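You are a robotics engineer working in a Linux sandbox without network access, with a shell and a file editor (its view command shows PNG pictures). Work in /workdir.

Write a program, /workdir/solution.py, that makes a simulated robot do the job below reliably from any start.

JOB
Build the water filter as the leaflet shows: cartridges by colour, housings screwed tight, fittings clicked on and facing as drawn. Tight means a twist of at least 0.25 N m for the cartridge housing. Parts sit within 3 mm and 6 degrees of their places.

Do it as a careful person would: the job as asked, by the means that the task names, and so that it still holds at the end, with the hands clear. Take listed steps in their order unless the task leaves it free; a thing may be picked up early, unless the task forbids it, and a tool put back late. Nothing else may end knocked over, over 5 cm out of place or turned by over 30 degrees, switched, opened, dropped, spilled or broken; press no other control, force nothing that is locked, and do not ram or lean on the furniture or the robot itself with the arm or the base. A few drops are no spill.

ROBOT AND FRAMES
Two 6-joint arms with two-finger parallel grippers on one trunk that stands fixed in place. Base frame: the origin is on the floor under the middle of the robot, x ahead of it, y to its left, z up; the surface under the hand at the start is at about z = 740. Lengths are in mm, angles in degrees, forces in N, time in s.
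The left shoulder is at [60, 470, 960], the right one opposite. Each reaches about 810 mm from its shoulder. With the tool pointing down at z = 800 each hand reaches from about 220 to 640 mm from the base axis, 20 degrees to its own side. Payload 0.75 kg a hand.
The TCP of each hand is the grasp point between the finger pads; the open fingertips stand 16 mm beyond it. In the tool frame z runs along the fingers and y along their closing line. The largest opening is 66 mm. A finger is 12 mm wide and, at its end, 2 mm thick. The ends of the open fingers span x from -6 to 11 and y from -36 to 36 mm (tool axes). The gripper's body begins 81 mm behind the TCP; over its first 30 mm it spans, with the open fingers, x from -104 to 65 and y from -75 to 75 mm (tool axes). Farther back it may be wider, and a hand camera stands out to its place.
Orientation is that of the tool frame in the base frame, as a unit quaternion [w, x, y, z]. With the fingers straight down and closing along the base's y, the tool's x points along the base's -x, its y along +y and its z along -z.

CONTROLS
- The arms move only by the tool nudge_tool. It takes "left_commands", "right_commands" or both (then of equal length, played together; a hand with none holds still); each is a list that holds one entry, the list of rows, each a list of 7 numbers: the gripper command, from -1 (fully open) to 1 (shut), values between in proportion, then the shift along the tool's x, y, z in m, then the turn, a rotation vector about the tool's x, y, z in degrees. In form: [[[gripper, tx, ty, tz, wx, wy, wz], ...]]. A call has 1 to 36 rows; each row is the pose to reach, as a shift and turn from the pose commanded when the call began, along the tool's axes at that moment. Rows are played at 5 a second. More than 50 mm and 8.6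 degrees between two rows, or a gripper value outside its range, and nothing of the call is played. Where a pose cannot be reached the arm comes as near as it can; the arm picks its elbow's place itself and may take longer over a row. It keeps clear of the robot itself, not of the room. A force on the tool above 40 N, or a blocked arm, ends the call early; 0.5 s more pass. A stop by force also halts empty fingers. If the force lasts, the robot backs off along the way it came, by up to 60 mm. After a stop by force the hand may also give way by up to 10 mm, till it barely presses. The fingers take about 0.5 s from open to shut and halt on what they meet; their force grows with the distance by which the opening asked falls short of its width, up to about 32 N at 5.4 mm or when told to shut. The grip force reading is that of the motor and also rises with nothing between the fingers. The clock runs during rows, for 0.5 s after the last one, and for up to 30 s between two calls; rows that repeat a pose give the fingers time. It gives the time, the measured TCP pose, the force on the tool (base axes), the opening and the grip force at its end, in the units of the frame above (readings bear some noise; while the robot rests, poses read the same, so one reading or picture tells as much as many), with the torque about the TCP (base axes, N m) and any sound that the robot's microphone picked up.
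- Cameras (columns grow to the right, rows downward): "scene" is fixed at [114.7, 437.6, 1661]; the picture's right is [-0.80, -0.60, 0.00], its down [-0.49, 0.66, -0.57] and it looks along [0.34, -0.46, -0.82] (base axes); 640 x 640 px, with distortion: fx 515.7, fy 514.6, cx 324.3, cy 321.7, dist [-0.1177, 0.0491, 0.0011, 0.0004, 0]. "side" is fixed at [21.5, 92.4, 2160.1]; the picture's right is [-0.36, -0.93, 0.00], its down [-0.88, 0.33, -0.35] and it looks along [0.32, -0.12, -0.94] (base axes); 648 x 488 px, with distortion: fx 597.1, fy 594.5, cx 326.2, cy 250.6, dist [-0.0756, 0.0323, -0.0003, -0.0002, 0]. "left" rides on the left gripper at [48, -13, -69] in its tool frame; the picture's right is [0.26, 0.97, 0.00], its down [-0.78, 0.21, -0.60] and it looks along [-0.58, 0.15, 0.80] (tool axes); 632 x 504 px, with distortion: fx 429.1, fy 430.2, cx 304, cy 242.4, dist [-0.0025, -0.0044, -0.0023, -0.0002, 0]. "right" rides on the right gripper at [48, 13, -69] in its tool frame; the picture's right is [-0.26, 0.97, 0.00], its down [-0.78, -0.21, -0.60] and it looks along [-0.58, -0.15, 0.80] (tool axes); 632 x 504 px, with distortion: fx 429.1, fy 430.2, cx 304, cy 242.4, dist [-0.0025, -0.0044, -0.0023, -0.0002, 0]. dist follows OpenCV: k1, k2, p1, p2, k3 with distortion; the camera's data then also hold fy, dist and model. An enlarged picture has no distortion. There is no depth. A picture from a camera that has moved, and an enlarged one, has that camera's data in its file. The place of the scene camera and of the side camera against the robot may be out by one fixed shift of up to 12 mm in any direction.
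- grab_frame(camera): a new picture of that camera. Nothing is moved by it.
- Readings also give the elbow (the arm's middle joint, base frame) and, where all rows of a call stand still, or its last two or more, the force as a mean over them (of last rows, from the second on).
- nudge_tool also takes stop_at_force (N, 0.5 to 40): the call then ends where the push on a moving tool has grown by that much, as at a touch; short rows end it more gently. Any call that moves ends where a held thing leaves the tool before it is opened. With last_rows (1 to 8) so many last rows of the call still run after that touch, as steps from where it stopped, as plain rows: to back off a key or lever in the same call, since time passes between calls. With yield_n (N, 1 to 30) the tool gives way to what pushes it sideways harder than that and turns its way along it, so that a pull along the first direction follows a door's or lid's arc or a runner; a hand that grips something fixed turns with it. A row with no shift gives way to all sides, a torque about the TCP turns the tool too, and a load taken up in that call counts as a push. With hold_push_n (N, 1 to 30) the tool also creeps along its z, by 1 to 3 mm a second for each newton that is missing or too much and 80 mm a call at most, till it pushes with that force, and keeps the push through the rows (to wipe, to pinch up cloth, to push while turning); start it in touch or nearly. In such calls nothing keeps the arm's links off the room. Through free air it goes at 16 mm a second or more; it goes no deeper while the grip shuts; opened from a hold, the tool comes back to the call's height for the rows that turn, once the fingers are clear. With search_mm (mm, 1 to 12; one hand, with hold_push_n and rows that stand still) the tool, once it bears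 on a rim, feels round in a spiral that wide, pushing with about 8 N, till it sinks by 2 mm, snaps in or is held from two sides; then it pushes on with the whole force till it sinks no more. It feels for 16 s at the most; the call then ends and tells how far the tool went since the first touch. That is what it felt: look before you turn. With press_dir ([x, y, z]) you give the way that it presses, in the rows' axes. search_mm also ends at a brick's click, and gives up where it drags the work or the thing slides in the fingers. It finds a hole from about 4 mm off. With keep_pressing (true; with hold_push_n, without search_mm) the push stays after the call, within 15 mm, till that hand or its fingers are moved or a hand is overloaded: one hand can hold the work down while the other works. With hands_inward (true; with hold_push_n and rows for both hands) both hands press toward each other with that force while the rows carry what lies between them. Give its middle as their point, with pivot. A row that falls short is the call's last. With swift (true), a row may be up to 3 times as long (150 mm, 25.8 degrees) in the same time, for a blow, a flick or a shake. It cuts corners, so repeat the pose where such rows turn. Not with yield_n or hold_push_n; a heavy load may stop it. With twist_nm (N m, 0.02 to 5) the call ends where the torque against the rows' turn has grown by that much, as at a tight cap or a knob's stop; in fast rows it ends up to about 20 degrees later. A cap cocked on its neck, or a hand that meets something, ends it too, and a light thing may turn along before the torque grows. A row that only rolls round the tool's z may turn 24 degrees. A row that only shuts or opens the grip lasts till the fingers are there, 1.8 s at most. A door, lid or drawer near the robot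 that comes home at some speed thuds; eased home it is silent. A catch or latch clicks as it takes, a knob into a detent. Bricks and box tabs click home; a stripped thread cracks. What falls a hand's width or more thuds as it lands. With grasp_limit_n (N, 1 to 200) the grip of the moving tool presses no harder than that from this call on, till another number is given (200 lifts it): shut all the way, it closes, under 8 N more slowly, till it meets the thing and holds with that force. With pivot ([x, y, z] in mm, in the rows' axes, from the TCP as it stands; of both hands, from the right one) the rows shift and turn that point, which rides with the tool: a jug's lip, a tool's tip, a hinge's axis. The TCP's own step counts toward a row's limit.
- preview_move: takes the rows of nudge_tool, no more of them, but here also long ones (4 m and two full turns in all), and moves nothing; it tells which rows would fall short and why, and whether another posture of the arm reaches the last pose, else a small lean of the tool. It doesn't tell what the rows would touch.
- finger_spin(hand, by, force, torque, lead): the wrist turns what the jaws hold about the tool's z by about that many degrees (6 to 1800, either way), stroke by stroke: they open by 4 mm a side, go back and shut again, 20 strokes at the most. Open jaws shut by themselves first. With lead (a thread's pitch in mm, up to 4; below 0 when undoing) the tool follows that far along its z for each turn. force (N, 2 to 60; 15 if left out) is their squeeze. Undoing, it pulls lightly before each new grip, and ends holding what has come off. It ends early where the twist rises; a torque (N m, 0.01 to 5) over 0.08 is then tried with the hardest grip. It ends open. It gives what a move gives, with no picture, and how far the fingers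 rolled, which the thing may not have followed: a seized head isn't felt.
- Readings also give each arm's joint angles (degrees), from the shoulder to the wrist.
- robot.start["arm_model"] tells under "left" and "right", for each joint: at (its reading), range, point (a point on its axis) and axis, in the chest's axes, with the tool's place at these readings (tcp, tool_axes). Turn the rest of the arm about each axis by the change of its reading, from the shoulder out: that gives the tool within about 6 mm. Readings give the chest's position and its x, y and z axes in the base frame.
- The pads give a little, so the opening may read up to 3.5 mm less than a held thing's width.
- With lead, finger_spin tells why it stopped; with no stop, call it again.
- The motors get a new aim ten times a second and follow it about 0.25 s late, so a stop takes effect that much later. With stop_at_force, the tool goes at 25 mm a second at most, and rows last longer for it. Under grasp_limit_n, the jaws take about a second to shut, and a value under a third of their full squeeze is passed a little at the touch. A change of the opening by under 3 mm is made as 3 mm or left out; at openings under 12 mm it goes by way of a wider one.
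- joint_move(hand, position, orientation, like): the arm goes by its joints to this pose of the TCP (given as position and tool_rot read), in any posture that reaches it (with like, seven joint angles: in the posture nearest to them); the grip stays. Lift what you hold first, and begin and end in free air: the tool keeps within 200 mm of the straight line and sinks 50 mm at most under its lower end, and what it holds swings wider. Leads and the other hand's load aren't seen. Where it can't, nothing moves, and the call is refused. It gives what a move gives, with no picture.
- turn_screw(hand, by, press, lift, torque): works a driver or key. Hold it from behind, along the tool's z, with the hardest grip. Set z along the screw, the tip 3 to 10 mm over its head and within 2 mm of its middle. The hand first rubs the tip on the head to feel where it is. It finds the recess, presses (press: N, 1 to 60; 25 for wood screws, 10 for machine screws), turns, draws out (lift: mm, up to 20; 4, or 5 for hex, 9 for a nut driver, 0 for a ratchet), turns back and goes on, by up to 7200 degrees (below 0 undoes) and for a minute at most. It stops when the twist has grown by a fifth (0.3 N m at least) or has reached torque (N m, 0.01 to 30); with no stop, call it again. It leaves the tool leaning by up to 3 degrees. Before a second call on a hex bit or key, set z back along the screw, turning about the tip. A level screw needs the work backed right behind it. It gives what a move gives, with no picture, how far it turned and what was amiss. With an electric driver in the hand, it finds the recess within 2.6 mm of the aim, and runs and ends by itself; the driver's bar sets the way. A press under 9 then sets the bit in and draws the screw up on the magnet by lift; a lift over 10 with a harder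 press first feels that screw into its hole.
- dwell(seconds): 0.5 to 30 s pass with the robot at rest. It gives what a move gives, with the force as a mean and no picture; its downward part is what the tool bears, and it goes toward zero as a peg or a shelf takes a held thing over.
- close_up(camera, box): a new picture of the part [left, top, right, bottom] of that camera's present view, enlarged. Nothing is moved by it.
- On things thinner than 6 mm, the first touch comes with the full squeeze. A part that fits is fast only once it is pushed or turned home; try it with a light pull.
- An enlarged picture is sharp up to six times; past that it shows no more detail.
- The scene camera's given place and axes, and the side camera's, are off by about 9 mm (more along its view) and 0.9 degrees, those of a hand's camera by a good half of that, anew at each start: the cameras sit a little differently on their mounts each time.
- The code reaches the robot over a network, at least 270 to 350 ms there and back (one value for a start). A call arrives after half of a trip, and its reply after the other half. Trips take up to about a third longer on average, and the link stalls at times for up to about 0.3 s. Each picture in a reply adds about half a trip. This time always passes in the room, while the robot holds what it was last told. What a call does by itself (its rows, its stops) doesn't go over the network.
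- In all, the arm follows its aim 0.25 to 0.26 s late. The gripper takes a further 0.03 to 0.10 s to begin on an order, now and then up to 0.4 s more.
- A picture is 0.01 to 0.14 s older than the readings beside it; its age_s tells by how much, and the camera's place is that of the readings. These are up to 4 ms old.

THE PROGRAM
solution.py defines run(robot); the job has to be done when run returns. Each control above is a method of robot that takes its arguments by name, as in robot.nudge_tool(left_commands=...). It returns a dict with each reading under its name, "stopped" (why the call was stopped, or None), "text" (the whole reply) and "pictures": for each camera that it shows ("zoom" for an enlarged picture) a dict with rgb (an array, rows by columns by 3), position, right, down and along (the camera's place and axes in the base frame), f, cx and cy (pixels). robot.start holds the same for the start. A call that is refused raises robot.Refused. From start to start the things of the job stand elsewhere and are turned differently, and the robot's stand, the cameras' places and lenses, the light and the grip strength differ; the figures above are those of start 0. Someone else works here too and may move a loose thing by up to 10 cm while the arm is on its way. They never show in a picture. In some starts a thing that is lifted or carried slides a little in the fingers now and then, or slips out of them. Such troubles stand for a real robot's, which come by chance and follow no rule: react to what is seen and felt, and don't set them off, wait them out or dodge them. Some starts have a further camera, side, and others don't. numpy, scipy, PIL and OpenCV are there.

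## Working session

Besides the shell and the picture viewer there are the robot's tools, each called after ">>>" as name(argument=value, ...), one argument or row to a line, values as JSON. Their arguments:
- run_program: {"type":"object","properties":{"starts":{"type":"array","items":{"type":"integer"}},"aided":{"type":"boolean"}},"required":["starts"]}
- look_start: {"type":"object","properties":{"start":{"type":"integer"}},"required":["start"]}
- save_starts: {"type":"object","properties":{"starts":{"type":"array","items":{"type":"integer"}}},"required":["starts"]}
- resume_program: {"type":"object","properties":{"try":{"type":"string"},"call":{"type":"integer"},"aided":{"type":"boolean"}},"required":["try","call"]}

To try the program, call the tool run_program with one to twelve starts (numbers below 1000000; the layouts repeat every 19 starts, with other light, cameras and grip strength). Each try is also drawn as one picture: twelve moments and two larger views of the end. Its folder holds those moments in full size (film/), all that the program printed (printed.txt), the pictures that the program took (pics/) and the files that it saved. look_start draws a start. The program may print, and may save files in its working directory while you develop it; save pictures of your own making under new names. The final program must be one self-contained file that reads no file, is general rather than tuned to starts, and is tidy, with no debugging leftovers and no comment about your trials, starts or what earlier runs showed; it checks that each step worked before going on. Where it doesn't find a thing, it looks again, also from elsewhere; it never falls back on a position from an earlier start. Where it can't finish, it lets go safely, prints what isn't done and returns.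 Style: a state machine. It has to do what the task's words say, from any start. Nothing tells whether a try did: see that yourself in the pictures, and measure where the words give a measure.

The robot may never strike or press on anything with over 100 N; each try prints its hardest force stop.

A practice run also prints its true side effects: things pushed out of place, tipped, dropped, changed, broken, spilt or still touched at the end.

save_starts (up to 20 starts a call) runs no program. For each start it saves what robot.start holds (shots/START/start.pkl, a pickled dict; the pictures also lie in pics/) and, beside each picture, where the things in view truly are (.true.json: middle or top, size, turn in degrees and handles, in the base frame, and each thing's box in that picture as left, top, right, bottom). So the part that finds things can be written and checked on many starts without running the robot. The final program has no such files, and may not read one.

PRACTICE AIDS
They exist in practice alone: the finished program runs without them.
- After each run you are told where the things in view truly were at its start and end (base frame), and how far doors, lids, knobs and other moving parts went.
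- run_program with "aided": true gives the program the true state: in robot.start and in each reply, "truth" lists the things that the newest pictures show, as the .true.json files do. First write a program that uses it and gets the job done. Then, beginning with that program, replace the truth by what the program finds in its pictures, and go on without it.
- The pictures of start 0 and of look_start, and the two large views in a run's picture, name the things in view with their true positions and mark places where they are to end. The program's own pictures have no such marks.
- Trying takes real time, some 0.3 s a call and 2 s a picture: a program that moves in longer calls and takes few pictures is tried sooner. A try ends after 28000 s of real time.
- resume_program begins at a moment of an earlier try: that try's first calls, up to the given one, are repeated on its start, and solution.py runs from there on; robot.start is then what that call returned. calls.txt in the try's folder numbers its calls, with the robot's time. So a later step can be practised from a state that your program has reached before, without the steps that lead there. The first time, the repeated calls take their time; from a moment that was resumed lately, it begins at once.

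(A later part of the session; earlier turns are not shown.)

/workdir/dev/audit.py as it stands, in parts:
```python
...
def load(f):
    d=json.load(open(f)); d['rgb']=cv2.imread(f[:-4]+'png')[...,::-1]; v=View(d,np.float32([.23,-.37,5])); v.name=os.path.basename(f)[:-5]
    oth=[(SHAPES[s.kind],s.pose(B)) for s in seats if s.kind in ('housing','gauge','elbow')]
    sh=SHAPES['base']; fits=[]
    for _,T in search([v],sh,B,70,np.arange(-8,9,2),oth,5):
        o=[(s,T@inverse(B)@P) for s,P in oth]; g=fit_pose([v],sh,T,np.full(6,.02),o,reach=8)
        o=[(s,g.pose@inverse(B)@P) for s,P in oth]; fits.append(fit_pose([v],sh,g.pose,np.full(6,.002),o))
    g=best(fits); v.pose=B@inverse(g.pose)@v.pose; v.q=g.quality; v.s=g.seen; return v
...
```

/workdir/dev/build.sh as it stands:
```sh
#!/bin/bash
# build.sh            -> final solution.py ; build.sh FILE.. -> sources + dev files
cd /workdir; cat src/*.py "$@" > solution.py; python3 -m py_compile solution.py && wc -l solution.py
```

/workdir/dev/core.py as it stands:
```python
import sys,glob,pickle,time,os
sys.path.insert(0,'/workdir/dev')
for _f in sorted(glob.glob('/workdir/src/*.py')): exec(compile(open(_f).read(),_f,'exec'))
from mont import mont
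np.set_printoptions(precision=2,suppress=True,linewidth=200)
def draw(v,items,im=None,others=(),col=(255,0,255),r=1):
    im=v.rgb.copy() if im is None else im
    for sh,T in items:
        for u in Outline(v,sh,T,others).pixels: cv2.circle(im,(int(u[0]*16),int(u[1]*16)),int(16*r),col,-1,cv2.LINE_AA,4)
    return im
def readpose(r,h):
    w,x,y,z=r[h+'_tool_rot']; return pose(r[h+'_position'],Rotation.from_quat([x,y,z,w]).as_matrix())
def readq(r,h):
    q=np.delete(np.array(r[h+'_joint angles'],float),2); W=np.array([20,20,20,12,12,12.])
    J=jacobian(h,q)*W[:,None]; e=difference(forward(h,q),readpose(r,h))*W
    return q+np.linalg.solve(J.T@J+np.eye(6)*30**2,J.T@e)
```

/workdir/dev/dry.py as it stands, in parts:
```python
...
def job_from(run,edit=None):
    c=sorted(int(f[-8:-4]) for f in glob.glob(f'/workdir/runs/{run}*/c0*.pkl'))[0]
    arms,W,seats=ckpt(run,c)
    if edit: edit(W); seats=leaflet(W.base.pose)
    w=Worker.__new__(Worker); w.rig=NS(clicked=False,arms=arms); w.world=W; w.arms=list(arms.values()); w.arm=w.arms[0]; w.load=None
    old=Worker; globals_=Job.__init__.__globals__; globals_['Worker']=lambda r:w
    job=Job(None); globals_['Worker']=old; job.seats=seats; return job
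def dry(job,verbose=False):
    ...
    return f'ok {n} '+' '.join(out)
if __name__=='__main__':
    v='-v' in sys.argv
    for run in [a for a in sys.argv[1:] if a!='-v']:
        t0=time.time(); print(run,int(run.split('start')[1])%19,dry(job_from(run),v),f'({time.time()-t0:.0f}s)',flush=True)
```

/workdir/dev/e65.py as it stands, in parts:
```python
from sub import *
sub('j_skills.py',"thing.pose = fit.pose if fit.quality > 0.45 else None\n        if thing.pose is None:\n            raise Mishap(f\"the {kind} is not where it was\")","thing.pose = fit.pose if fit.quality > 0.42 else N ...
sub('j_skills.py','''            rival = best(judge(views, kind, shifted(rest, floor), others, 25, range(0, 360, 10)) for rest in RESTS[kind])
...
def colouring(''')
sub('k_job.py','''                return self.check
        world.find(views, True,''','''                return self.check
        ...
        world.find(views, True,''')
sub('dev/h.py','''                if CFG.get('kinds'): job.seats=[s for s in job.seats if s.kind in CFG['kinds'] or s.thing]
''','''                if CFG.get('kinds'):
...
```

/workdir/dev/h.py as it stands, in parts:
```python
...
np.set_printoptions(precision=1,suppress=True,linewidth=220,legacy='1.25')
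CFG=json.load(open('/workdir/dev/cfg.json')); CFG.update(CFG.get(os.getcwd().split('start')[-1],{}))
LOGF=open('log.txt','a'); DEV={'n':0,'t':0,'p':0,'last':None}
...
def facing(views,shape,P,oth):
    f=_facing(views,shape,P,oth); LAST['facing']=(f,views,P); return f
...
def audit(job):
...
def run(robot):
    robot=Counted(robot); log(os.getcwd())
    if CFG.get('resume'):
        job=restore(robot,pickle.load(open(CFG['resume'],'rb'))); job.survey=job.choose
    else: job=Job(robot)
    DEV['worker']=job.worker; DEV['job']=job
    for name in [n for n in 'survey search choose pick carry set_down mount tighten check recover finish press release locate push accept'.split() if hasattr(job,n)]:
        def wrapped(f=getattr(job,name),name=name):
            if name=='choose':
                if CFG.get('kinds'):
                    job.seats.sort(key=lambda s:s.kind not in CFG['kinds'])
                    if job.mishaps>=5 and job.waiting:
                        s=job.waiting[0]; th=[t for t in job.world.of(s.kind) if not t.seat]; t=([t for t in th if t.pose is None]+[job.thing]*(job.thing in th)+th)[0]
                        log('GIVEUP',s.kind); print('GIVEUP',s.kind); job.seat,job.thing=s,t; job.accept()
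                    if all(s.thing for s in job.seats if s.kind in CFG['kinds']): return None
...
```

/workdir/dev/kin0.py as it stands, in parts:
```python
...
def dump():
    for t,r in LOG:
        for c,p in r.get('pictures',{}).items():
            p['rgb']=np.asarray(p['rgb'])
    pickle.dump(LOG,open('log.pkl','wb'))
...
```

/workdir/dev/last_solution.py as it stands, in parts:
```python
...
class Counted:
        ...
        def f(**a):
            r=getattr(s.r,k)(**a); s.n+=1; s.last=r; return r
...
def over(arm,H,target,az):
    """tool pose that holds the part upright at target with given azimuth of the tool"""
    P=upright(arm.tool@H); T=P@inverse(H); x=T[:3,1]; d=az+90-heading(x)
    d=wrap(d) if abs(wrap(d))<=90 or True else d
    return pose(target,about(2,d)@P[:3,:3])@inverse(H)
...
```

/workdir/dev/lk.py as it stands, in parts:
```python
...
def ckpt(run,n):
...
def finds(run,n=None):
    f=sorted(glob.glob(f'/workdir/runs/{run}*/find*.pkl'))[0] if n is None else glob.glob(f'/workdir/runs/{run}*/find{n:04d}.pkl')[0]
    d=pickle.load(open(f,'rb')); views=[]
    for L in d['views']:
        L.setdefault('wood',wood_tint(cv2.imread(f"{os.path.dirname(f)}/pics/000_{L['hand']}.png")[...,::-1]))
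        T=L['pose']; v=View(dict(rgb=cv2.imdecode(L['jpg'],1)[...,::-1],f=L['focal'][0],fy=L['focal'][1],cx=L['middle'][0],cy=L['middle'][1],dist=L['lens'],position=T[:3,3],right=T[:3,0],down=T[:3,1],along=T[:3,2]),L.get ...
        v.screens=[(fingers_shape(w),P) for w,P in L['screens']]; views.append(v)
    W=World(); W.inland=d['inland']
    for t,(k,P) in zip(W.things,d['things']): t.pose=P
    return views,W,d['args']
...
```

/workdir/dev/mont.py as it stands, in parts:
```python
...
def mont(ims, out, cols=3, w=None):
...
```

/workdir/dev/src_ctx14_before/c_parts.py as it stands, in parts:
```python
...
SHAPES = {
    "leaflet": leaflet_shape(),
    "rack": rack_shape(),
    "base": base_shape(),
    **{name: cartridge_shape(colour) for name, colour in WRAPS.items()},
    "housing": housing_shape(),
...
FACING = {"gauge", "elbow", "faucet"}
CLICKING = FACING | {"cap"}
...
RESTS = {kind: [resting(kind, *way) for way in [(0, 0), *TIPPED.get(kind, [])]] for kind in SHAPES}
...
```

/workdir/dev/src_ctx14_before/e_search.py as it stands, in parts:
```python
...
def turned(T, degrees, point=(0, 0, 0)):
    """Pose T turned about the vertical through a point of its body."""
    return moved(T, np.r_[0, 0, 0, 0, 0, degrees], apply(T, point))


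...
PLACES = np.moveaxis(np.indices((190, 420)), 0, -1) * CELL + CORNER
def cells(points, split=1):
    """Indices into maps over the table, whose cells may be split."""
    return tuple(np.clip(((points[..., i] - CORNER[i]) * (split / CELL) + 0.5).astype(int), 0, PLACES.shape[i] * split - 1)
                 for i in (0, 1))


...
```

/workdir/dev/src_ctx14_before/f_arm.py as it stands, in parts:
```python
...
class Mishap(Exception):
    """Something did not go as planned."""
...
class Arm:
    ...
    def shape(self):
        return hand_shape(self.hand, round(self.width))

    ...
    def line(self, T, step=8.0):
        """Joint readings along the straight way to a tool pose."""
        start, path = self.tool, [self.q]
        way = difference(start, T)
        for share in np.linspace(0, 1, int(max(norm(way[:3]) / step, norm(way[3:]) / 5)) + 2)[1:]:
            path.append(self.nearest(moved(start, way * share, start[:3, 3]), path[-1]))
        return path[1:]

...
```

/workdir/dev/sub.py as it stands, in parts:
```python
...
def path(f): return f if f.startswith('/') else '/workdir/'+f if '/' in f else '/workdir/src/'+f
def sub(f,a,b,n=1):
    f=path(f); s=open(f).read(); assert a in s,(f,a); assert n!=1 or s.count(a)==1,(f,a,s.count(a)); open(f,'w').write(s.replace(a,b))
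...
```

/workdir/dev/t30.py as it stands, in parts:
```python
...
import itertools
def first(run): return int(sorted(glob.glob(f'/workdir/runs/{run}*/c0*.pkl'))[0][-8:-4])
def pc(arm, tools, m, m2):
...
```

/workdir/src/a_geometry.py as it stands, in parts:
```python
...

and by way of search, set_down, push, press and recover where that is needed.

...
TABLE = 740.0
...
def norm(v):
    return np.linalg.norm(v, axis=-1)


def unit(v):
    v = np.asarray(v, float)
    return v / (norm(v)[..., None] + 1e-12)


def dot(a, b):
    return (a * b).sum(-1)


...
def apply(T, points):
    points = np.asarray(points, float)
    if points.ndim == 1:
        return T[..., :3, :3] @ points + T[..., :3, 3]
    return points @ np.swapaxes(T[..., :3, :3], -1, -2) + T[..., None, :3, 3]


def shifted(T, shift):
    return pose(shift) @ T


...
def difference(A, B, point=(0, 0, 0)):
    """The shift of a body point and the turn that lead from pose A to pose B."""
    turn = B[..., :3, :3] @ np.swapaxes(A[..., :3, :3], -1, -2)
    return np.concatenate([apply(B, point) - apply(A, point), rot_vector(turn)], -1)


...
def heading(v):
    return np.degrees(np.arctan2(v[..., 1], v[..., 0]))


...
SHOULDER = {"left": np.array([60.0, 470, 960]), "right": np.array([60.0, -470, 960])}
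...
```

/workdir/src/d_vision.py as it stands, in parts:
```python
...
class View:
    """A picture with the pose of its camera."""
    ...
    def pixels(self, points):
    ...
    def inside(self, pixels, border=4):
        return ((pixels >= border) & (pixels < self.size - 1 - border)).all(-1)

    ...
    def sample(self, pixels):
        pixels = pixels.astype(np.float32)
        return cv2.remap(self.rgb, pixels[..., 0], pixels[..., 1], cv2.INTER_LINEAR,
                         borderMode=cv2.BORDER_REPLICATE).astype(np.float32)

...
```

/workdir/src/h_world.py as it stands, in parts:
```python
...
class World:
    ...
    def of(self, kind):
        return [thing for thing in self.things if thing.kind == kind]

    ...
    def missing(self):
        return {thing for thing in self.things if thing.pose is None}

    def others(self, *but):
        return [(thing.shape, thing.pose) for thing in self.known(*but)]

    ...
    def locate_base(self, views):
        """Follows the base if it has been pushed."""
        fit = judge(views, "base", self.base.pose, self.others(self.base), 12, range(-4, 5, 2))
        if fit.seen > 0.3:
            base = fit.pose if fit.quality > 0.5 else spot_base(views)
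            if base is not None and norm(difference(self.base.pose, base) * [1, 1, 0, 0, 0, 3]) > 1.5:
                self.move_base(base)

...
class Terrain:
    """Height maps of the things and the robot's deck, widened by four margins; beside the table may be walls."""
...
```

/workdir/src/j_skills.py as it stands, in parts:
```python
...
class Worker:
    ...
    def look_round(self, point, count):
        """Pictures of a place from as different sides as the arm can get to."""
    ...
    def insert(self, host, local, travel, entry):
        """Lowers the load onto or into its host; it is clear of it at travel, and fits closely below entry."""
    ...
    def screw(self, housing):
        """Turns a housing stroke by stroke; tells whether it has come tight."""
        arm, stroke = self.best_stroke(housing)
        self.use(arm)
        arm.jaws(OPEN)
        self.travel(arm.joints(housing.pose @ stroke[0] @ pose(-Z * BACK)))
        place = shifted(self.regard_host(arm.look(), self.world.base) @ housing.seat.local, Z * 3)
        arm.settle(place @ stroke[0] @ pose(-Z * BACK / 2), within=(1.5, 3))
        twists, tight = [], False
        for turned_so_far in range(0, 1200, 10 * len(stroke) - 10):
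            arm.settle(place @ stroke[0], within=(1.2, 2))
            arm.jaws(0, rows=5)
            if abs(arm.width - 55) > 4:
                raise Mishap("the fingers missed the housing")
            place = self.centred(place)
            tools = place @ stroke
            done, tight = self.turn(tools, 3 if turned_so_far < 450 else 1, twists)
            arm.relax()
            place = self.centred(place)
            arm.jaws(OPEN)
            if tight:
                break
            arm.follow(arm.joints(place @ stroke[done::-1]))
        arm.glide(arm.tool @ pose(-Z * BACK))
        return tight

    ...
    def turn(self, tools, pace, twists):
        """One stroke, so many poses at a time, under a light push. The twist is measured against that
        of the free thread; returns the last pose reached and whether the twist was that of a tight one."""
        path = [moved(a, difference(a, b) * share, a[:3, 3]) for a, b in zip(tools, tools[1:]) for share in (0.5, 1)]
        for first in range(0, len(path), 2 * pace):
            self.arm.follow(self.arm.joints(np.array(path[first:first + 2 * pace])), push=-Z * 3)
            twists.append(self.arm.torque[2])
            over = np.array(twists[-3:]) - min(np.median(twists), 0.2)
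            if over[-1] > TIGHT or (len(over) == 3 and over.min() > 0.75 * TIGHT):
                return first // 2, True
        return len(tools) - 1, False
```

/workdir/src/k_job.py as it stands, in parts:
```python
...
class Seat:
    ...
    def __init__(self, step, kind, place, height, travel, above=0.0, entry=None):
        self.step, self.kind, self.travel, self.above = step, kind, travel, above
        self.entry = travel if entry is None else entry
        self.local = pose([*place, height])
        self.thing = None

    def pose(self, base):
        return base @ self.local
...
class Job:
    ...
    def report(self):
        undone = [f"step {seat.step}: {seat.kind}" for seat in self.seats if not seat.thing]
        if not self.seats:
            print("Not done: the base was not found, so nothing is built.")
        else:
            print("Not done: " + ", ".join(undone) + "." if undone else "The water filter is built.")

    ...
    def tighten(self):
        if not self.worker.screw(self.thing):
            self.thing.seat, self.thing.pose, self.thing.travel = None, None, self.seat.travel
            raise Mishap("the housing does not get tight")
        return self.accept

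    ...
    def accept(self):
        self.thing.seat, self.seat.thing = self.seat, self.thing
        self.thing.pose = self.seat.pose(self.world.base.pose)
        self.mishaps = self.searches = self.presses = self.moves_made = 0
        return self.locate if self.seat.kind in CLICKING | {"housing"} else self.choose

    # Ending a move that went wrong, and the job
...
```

```bash
cd /workdir; grep AUDIT runs/050_start60/log.txt runs/051_start70/log.txt; python3 - <<'EOF'
import cv2,numpy as np
a=cv2.imread('/workdir/runs/050_start60/audit.jpg')[:340]; b=cv2.imread('/workdir/runs/051_start70/audit.jpg')[:340]
cv2.imwrite('/workdir/v/a.png',np.vstack([a,b]))
EOF
grep -n "PIN faucet\|TRANSFER faucet\|heard\|PUSH" runs/050_start60/log.txt | tail -12 | cut -c1-190; grep -n "PIN faucet\|TRANSFER faucet\|heard\|PUSH\|MISHAP\|GIVEUP" runs/051_start70/log.txt | tail -12 | cut -c1-190
```

```text
runs/050_start60/log.txt: 986  2269 AUDIT cap q0.83 s1.00 [ 0.3  0.2 -0.5  0.8  1.  -0. ]
runs/050_start60/log.txt: 986  2269 AUDIT faucet q0.76 s2.05 [ 0.4 -0.  -0.4  0.1  0.6 85.6]
runs/050_start60/log.txt: 997  2310 AUDIT gauge q0.80 s3.63 [-0.4  0.5  0.2 -0.2  0.3 -0.3]
runs/050_start60/log.txt: 997  2310 AUDIT elbow q0.87 s2.79 [-0.5  0.9 -0.4  0.1  4.2  1.3]
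runs/051_start70/log.txt: 671  1720 AUDIT cap q0.77 s1.00 [-1.  -1.1  0.5  0.3  0.3 -0. ]
runs/051_start70/log.txt: 671  1720 AUDIT faucet q0.72 s2.89 [ -0.6  -1.6   0.5  -0.1  -0.3 106.3]
runs/051_start70/log.txt: 681  1752 AUDIT gauge q0.79 s3.75 [ 0.6 -0.2 -0.1  0.1  0.3 -0.5]
runs/051_start70/log.txt: 681  1752 AUDIT elbow q0.86 s2.91 [ 0.8 -0.2 -0.1  0.   0.3 -1.5]
429: 727  1676    !!  heard: snap
472: 791  1831    !!  heard: snap
538: 862  1964 TRANSFER faucet right from [ 395. -236.  752.] tilt 96 at 16 lean 46 w 32.0 -> STAND [ 510. -295.  750.] tilt 0 lean 50 cost 10.7
542: 865  1985 TRANSFER faucet right from [ 396. -237.  756.] tilt 95 at 16 lean 45 w 32.0 -> STAND [ 510. -295.  750.] tilt 0 lean 50 cost 10.7
560: 893  2058   PIN faucet q0.77 s3.94 [  0.5  -0.6   3.4  -7.9   2.4 170.9]
562: 893  2058 TRANSFER faucet right from [ 478. -288.  816.] tilt 6 at 40 lean 33 w 10.8 -> SEAT [ 574. -100.  779.] tilt 0 lean 30 cost 2.0
587: 929  2138   PIN faucet q0.79 s4.00 [-0.4 -1.9  0.6 -0.3  0.6 -0.2]
589: 929  2138 TRANSFER faucet right from [ 576. -127.  845.] tilt 1 at 80 lean 40 w 10.8 -> SEAT [576. -98. 779.] tilt 0 lean 40 cost 2.6
593: 935  2155 PUSH
599: 939  2162    !!  heard: snap
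626: 969  2220    !!  heard: snap
213: 389   988 TRANSFER faucet right from [ 472. -421.  751.] tilt 97 at 53 lean 30 w 10.8 -> STAND [ 419. -327.  750.] tilt 0 lean 70 cost 12.3
243: 426  1091   PIN faucet q0.30 s3.31 [-1.7  2.7  1.9 -3.   2.9 94.3]
244: 426  1091 MISHAP set_down the faucet is not on its pin
254: 494  1284 TRANSFER faucet right from [ 338. -292.  757.] tilt 100 at 39 lean 40 w 10.8 -> STAND [ 419. -328.  750.] tilt 0 lean 60 cost 9.4
282: 535  1402   PIN faucet q0.75 s3.26 [ 0.6  0.5  1.5  0.3  0.2 59.9]
284: 535  1402 TRANSFER faucet right from [ 434. -303.  817.] tilt 0 at 40 lean 30 w 10.8 -> SEAT [554. -80. 779.] tilt 0 lean 30 cost 0.7
316: 582  1506   PIN faucet q0.79 s3.47 [ 0.3 -0.2  1.8  1.1  0.5  3.4]
317: 582  1506 TRANSFER faucet right from [ 561. -108.  846.] tilt 1 at 40 lean 30 w 10.8 -> SEAT [554. -80. 779.] tilt 0 lean 30 cost 0.7
321: 589  1532 PUSH
330: 596  1539    !!  heard: snap
342: 615  1586 MISHAP carry let fall
373: 654  1672    !!  heard: snap
```

View /workdir/v/a.png

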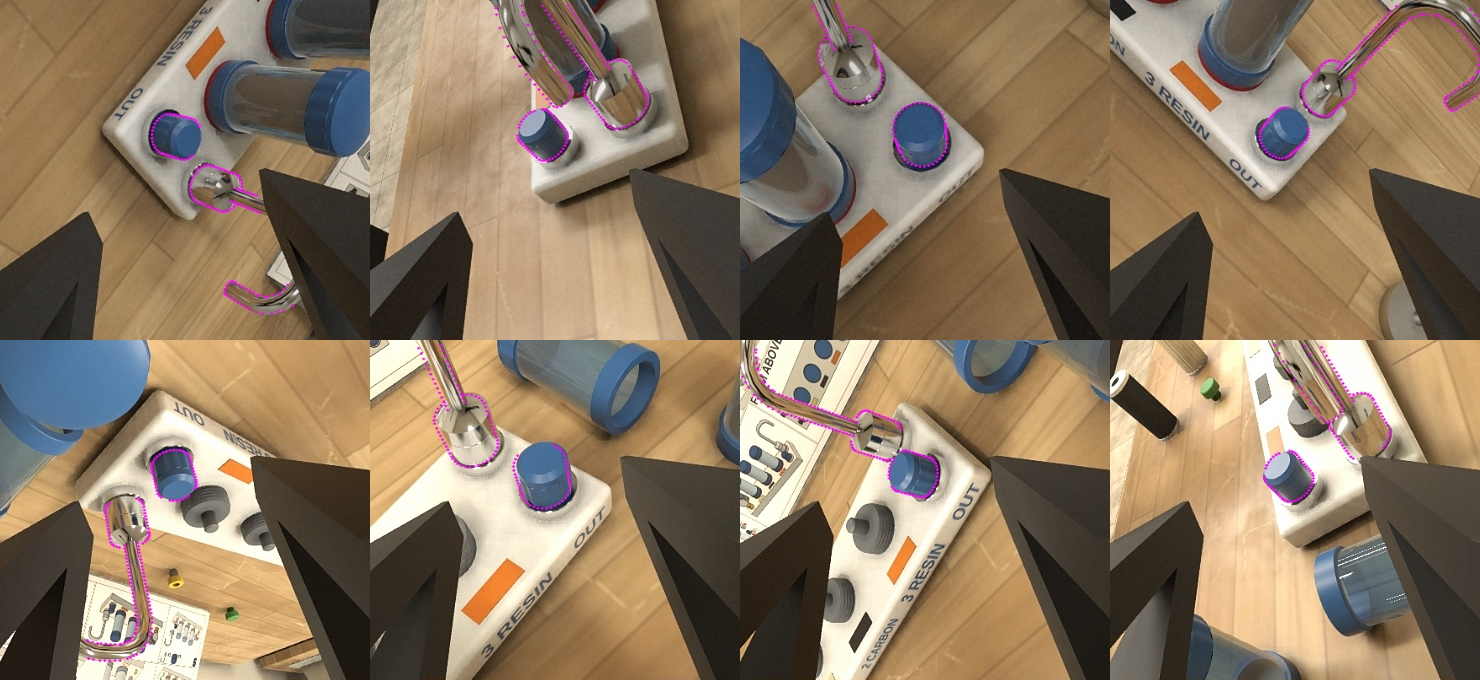

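```bash
cd /workdir; cat dev/lk.py; cat > dev/t50.py <<'EOF'
"""rectified leaflets of all layouts"""
from lk import *
out=[]; seen={}
for d in sorted(glob.glob('/workdir/runs/05[034]_start*')):
    s=int(d.split('start')[1]); 
    if s%19 in seen: continue
    run=os.path.basename(d); cs=sorted(int(f[-8:-4]) for f in glob.glob(d+'/c0*.pkl'))
    if not cs: continue
    arms,W,seats=ckpt(run,cs[0]); L=W.of('leaflet')[0].pose
    D=pickle.load(open(sorted(glob.glob(d+'/find*.pkl'))[0],'rb'))
    u,v=np.meshgrid(np.linspace(0,1,630),np.linspace(0,1,460))
    P=apply(L,(np.array([150,210,268.])+u[...,None]*[0,-420,0]+v[...,None]*[-150,0,-268]).reshape(-1,3)).reshape(460,630,3)
    bestim=np.zeros((460,630,3),np.uint8); bw=np.zeros((460,630))
    for p in D['views']:
        rgb=cv2.imdecode(p['jpg'],1)[...,::-1]; T=p['pose']
        V=View(dict(rgb=rgb,f=p['focal'][0],fy=p['focal'][1],cx=p['middle'][0],cy=p['middle'][1],dist=p['lens'],position=T[:3,3],right=T[:3,0],down=T[:3,1],along=T[:3,2]),p['wood'])
        px=V.pixels(P); im=V.sample(px); ok=V.inside(px)&((P-V.eye)@T[:3,2]>50)&(cv2.blur(im.mean(2),(25,25))>110)
        n=L[:3,:3]@unit([-268,0,150]); w=ok*dot(unit(V.eye-P),n)/norm(V.eye-P)
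        m=w>bw; bestim[m]=im[m]; bw[m]=w[m]
    cv2.putText(bestim,f'{s%19}',(4,30),0,1,(255,0,255),2); seen[s%19]=bestim
print(sorted(seen))
mont([seen[k] for k in sorted(seen)],'/workdir/v/a.png',4,500)
EOF
cd dev; python3 t50.py
```

```text
from core import *
def looks(run):
    out={}
    for L in pickle.load(open(glob.glob(f'/workdir/runs/{run}*/looks.pkl')[0],'rb')):
        T=L['pose']; v=View(dict(rgb=cv2.imdecode(L['jpg'],1)[...,::-1],f=L['focal'][0],fy=L['focal'][1],cx=L['middle'][0],cy=L['middle'][1],dist=L['lens'],position=T[:3,3],right=T[:3,0],down=T[:3,1],along=T[:3,2]),L.get('wood'))
        v.screens=[(hand_shape(L['hand'],round(L['width'])) if L.get('far') else fingers_shape(round(L['width'])),L['tool'])]; v.L=L; out[L['n']]=v
    return out
def ckpt(run,n):
    d=pickle.load(open(glob.glob(f'/workdir/runs/{run}*/c{n:04d}.pkl')[0],'rb')); arms={}
    for a in d['arms']:
        arm=arms[a['hand']]=Arm.__new__(Arm); arm.__dict__=dict(a)
    W=World(); W.inland=d['inland']; seats=leaflet(d['base0'])
    for t,(P,tr,k) in zip(W.things,d['things']):
        t.pose,t.travel=P,tr
        if k is not None: t.seat=min((s for s in seats if s.kind==k[0]),key=lambda s:norm(s.local[:3,3]-k[1][:3,3])); t.seat.thing=t
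    return arms,W,seats
def touching(run,c,n):
    arms,W,_=ckpt(run,c)
    for h,k,t,a0,aims,q0,q,ok,F,M in pickle.load(open(glob.glob(f'/workdir/runs/{run}*/fr.pkl')[0],'rb')):
        if k==n:
            T=arms[h].tool_at(q); P=np.vstack([s.surface(4.) for s in hand_shape(h,60).solids]); Q=apply(T,P); print('tcp',T[:3,3],'z',T[:3,2],'x',T[:3,0])
            print('table',(Q[:,2].min()-TABLE).round(1),P[Q[:,2].argmin()])
            for th in W.known():
                d=th.shape.distance(apply(inverse(th.pose),Q))
                if d.min()<25: print(th.kind,d.min().round(1),'tool pt',P[d.argmin()].round(),'world',Q[d.argmin()].round())
            return T,W
def finds(run,n=None):
    f=sorted(glob.glob(f'/workdir/runs/{run}*/find*.pkl'))[0] if n is None else glob.glob(f'/workdir/runs/{run}*/find{n:04d}.pkl')[0]
    d=pickle.load(open(f,'rb')); views=[]
    for L in d['views']:
        L.setdefault('wood',wood_tint(cv2.imread(f"{os.path.dirname(f)}/pics/000_{L['hand']}.png")[...,::-1]))
        T=L['pose']; v=View(dict(rgb=cv2.imdecode(L['jpg'],1)[...,::-1],f=L['focal'][0],fy=L['focal'][1],cx=L['middle'][0],cy=L['middle'][1],dist=L['lens'],position=T[:3,3],right=T[:3,0],down=T[:3,1],along=T[:3,2]),L.get('wood'))
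        v.screens=[(fingers_shape(w),P) for w,P in L['screens']]; views.append(v)
    W=World(); W.inland=d['inland']
    for t,(k,P) in zip(W.things,d['things']): t.pose=P
    return views,W,d['args']
def unpack(L):
    T=L['pose']; v=View(dict(rgb=cv2.imdecode(L['jpg'],1)[...,::-1],f=L['focal'][0],fy=L['focal'][1],cx=L['middle'][0],cy=L['middle'][1],dist=L['lens'],position=T[:3,3],right=T[:3,0],down=T[:3,1],along=T[:3,2]),L.get('wood'))
    v.screens=[(fingers_shape(w),P) for w,P in L['screens']]; return v
[0, 1, 2, 3, 4, 5, 6, 7, 8, 9, 10, 11, 12, 13, 14, 15, 16, 17, 18]
```

View /workdir/v/a.png

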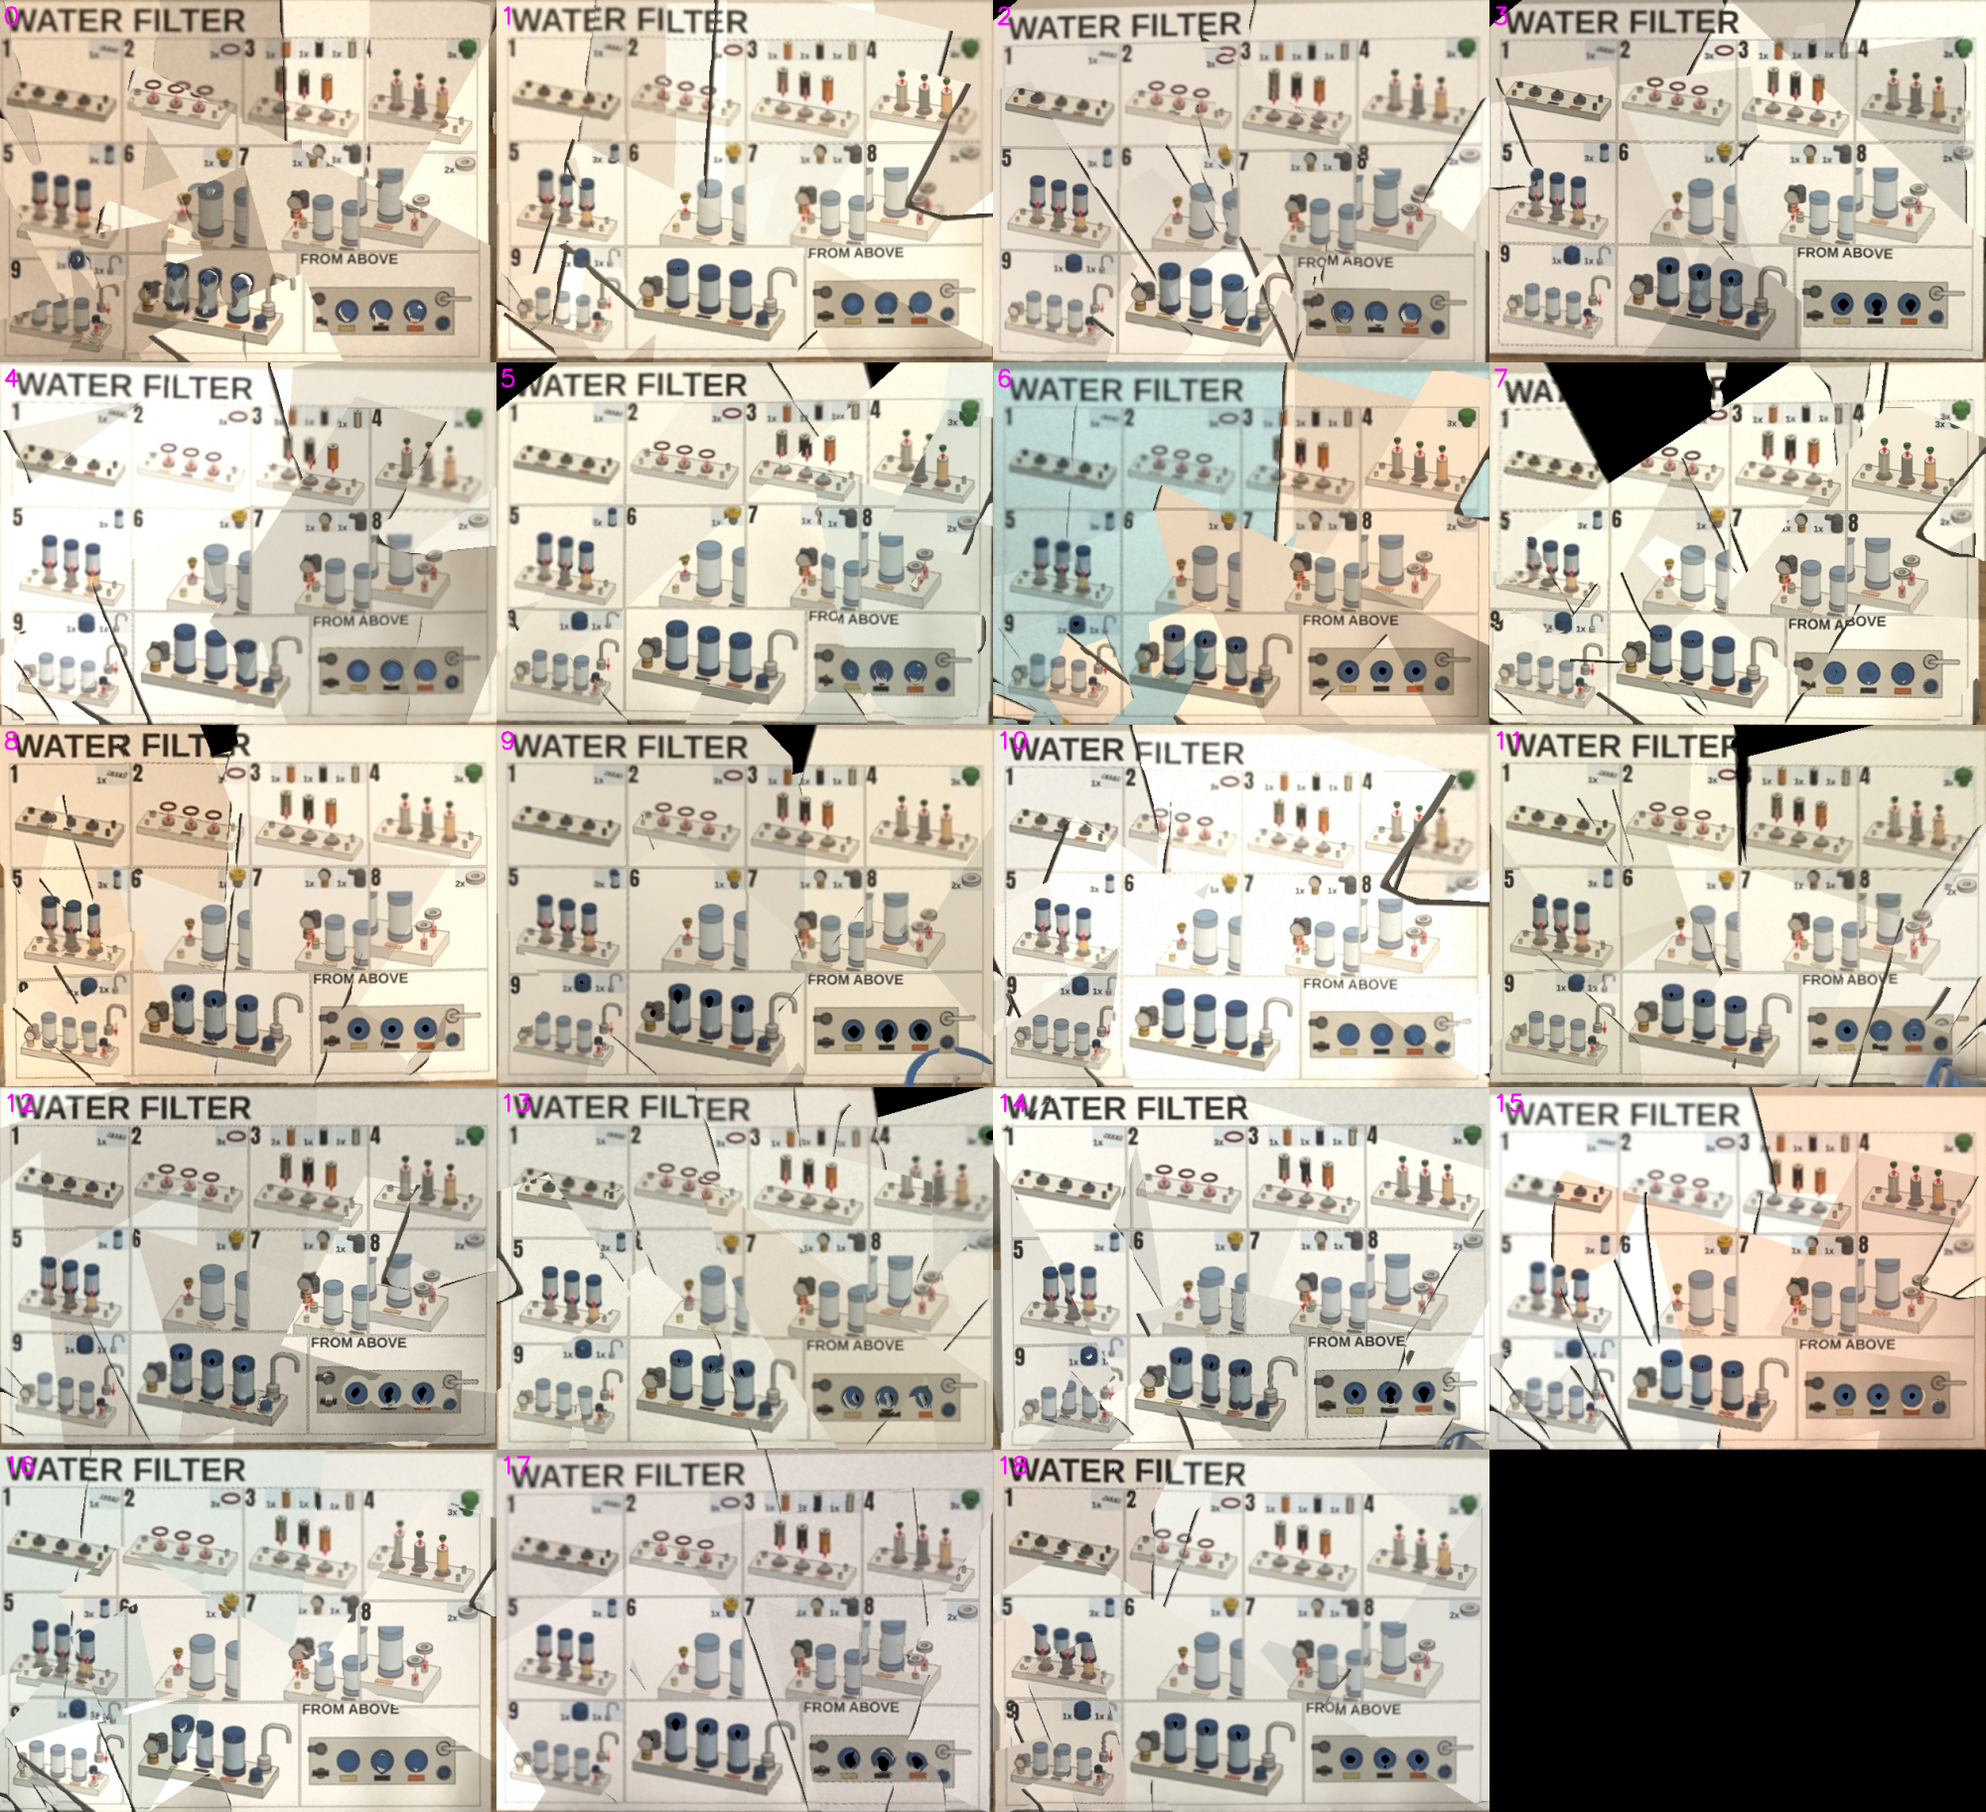

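```bash
cd /workdir; cat > /tmp/e2.py <<'EOF'
import sys; sys.path.insert(0,'/workdir/dev')
from sub import *
sub('j_skills.py','''"""Turns a housing stroke by stroke; tells whether it has come tight."""''','''"""Turns a housing stroke by stroke; returns the twist at which it has come tight, or 0."""''')
sub('j_skills.py','''        twists, tight = [], False
''','''        twists, tight = [], 0.0
''')
sub('j_skills.py','''        of the free thread; returns the last pose reached and whether the twist was that of a tight one."""''','''        of the free thread; returns the last pose reached, and the twist if it is that of a tight one."""''')
sub('j_skills.py','''                return first // 2, True
        return len(tools) - 1, False''','''                return first // 2, over.max()
        return len(tools) - 1, 0.0''')
sub('k_job.py','''        self.thing = None

    def pose''','''        self.thing, self.turn = None, 0.0

    def pose''')
sub('k_job.py','''for seat in self.seats if not seat.thing]
        if not self.seats:''','''for seat in self.seats if not seat.thing or abs(seat.turn) > 6]
        if not self.seats:''')
sub('k_job.py','''        if not self.worker.screw(self.thing):
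            self.thing.seat, self.thing.pose, self.thing.travel = None, None, self.seat.travel
            raise Mishap("the housing does not get tight")
''','''        twist = self.worker.screw(self.thing)
        if not twist:
            self.thing.seat, self.thing.pose, self.thing.travel = None, None, self.seat.travel
            raise Mishap("the housing does not get tight")
        print(f"A housing is tight with {twist:.2f} N m.")
''')
sub('k_job.py','''        return self.locate if self.seat.kind in CLICKING | {"housing"} else self.choose
''','''        if self.seat.kind in FACING:
            return self.confirm
        return self.locate if self.seat.kind in ("cap", "housing") else self.choose

    def confirm(self):
        """Measures how a fitting faces that has clicked on; it can't be turned any more."""
        world, thing, seat = self.world, self.thing, self.seat
        views = self.worker.look_round(thing.centre, 4)
        world.locate_base(views)
        seat.turn = difference(thing.pose, facing(views, thing.shape, thing.pose, world.others(thing)).pose)[5]
        print(f"The {thing.kind} has clicked on, {abs(seat.turn):.1f} degrees off its line.")
        return self.choose
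''')
sub('a_geometry.py','and by way of search, set_down, push, press and recover where that is needed.','and by way of search, set_down, push, press, confirm, locate and recover where that is needed.')
sub('dev/h.py',"locate push accept'","locate push accept confirm'")
EOF
python3 /tmp/e2.py; dev/build.sh; python3 dev/unused.py; cd dev; time python3 dry.py 054_start89 054_start90
```

```text
2609 solution.py
once: ['__len__']
attr never read: set()
candidates {'score'}
long lines 0 125
054_start89 13 ok 23 stroke10 stroke10 hous>6 elbo>8 gaug>8 fauc>10 (84s)
054_start90 14 ok 24 stroke10 hous>7 elbo>11 elbo>6 gaug>7 fauc>10 (86s)
real	2m50.814s
user	2m47.220s
sys	0m2.167s
```

```bash
cd /workdir; cat > dev/t51.py <<'EOF'
"""collect the 19 layouts and draw them"""
from lk import *
L={}
for d in sorted(glob.glob('/workdir/runs/05[034]_start*')):
    s=int(d.split('start')[1]); run=os.path.basename(d); cs=sorted(int(f[-8:-4]) for f in glob.glob(d+'/c0*.pkl'))
    if s%19 in L or not cs: continue
    arms,W,seats=ckpt(run,cs[0])
    if W.missing(): continue
    L[s%19]=(run,[(t.kind,t.pose) for t in W.things],W.inland)
pickle.dump(L,open('layouts.pkl','wb'))
col=dict(base=(255,255,255),leaflet=(200,200,160),rack=(160,110,60),seal=(255,0,0),housing=(60,120,255),plug=(0,255,0),cap=(0,255,255),gauge=(255,200,0),strainer=(255,255,0),resin=(255,128,0),carbon=(130,130,130),sediment=(240,220,170),elbow=(255,0,255),faucet=(180,255,200),stand=(120,60,160),collar=(255,170,170))
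ims=[]
for k in sorted(L):
    run,th,inl=L[k]; S=0.3; im=np.zeros((250,500,3),np.uint8)
    px=lambda P:np.stack([(840-P[...,1])*S,(1000-P[...,0])*S],-1).astype(np.int32)
    for p in px(PLACES[inl>0]): im[min(max(p[1],0),249),min(p[0],499)]=(40,30,20)
    for s in SHOULDER.values(): cv2.circle(im,tuple(px(s).tolist()),int(720*S),(70,70,70),1)
    for kind,T in th:
        if kind=='faucet':
            for p in px(apply(T,SHAPES[kind].cloud)): cv2.circle(im,tuple(p.tolist()),0,col[kind],-1)
        else: cv2.polylines(im,[cv2.convexHull(px(apply(T,SHAPES[kind].cloud)))],True,col[kind],1)
    b=th[0][1]; cv2.putText(im,f'{k}: {b[0,3]:.0f},{b[1,3]:.0f},{heading(b[:3,0]):.0f}',(4,16),0,.5,(255,255,255),1); ims.append(im)
mont(ims,'/workdir/v/a.png',4)
EOF
cd dev; python3 t51.py
```

```text
(no output)
```

View /workdir/v/a.png

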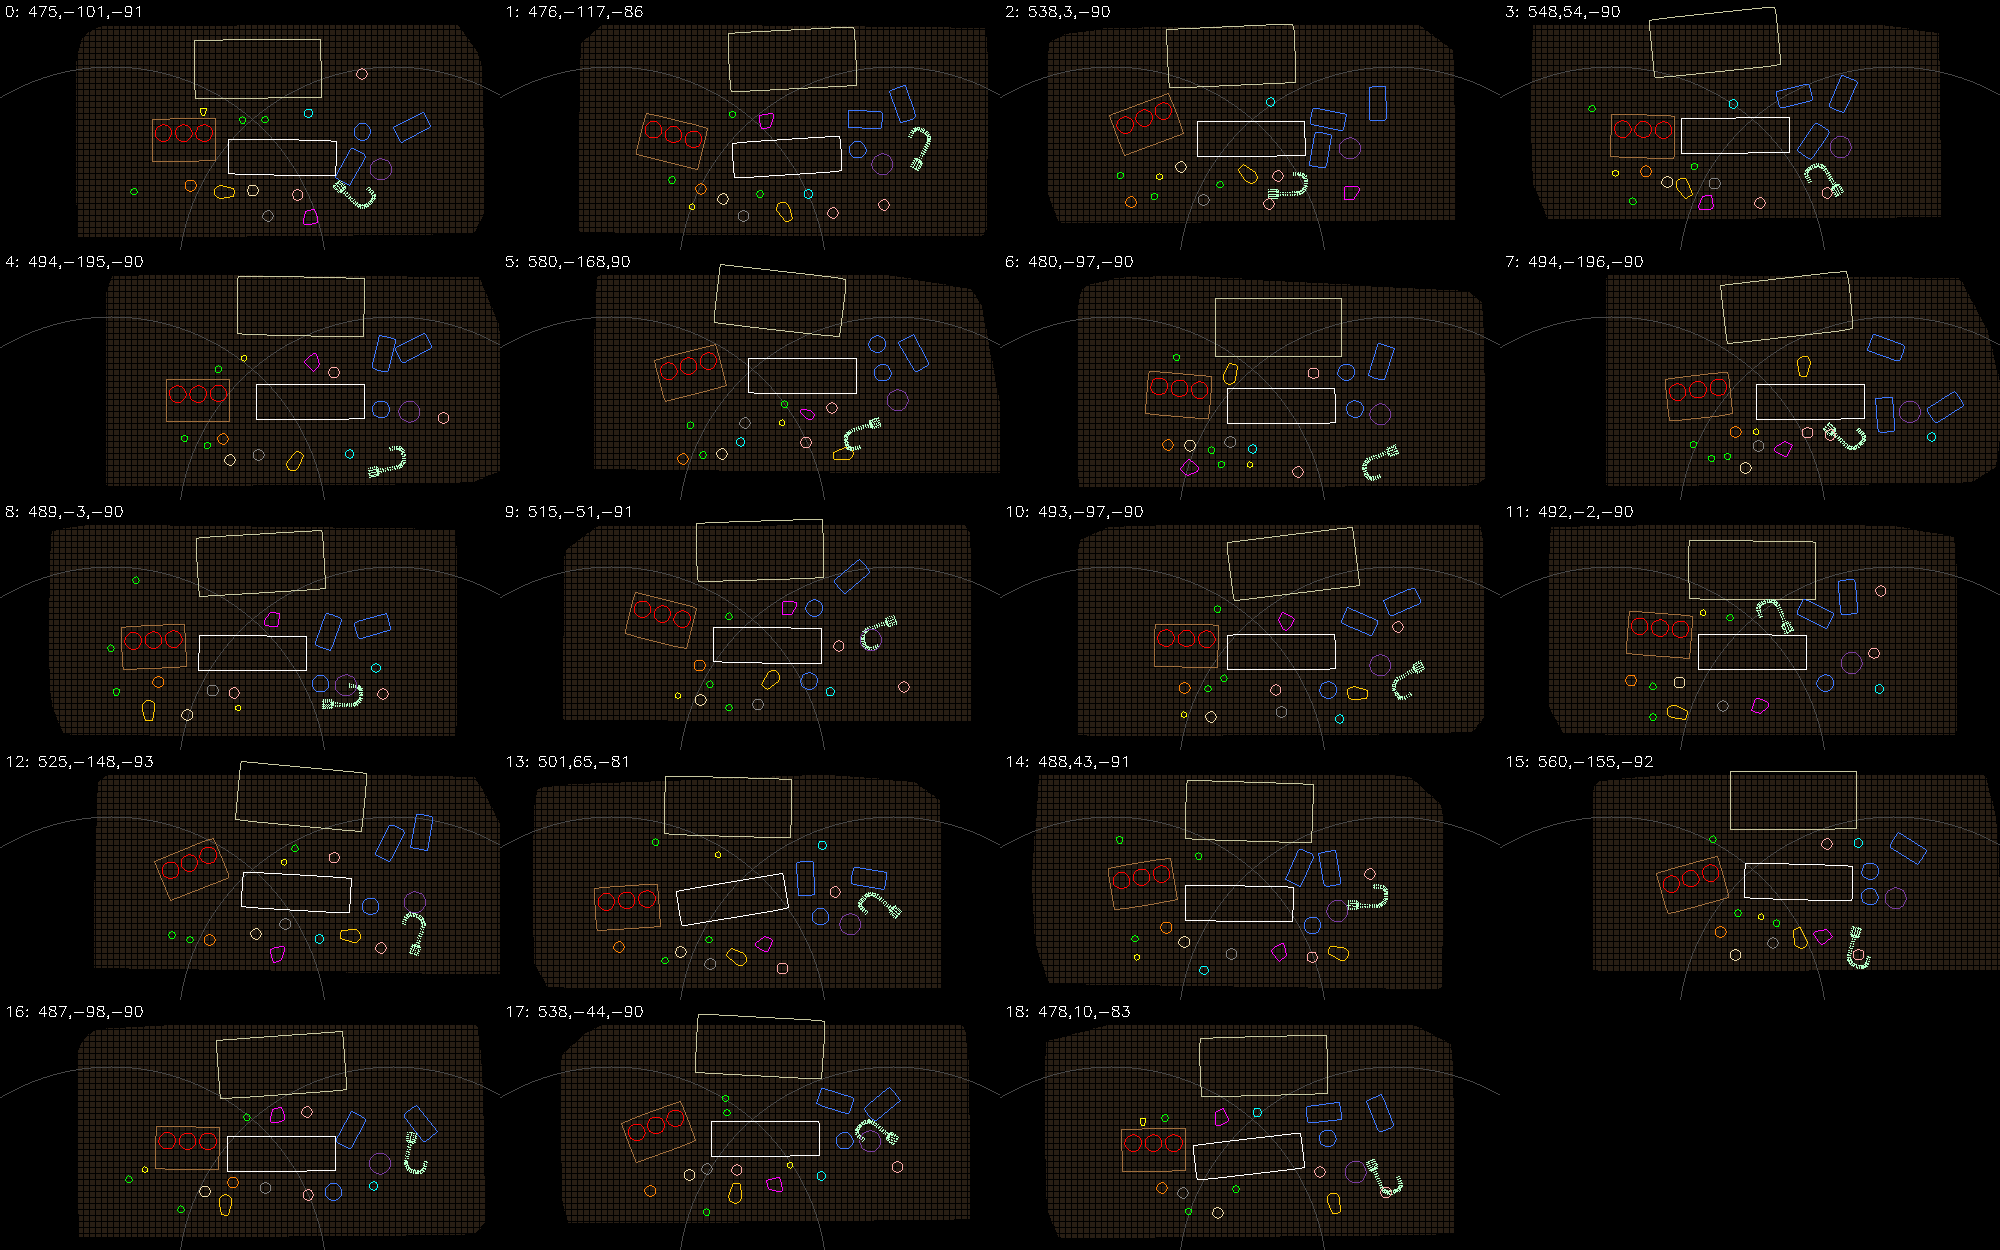

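```bash
cd /workdir; cat > dev/synth.py <<'EOF'
"""synth.py [-v] SEED.. : dry runs on made-up layouts, mixed from the 19 known ones"""
from dry import *
L=pickle.load(open('/workdir/dev/layouts.pkl','rb'))
def make(seed):
    rng=np.random.default_rng(seed); k=rng.integers(19); run=L[k][0]
    def edit(W):
        loose=[t for t in W.loose() if t.kind!='seal']; b=W.base.pose[:3,3]
        for t in loose: t.pose=None
        loose.sort(key=lambda t:(t.kind=='faucet',-t.shape.size))
        for t in loose:
            room=Terrain(W).room
            for tries in range(3000):
                _,th,_=L[rng.integers(19)]; Ps=[P for kind,P in th if kind==t.kind]; P=Ps[rng.integers(len(Ps))]
                if t.kind=='faucet': P=pose(np.r_[apply(P,t.shape.centre)[:2],TABLE])@RESTS['faucet'][1+rng.integers(2)]
                P=turned(shifted(P,np.r_[(b-th[0][1][:3,3])[:2]+rng.normal(0,28,2),0]),rng.uniform(0,360),t.shape.centre)
                pts=apply(P,t.shape.cloud); c=apply(P,t.shape.centre)
                if room[cells(pts,2)].min()>(6 if t.kind in('faucet','housing') else 22) and W.inland[cells(pts)].min()>25 and pts[:,0].min()>240 and min(norm(c[:2]-s[:2]) for s in SHOULDER.values())<722: break
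            t.pose=P
    return k,job_from(run,edit)
if __name__=='__main__':
    v='-v' in sys.argv
    for seed in [int(a) for a in sys.argv[1:] if a!='-v']:
        t0=time.time(); k,job=make(seed); print(seed,k,dry(job,v),f'({time.time()-t0:.0f}s)',flush=True)
EOF
dev/build.sh dev/h.py; cat dev/cfg.json; cd dev; (OMP_NUM_THREADS=1 nohup nice -n 19 python3 synth.py $(seq 0 59) > /tmp/synth0.txt 2>&1 &) ; sleep 100; cat /tmp/synth0.txt; free -m
```

```text
2847 solution.py
{"mishaps":12}
0 16 ok 25 seal>6 resi>3 plug>7 stroke10 elbo>8 gaug>9 coll5 fauc>9 (95s)
               total        used        free      shared  buff/cache   available
Mem:            3984         455        3279          13         519        3529
Swap:              0           0           0
```

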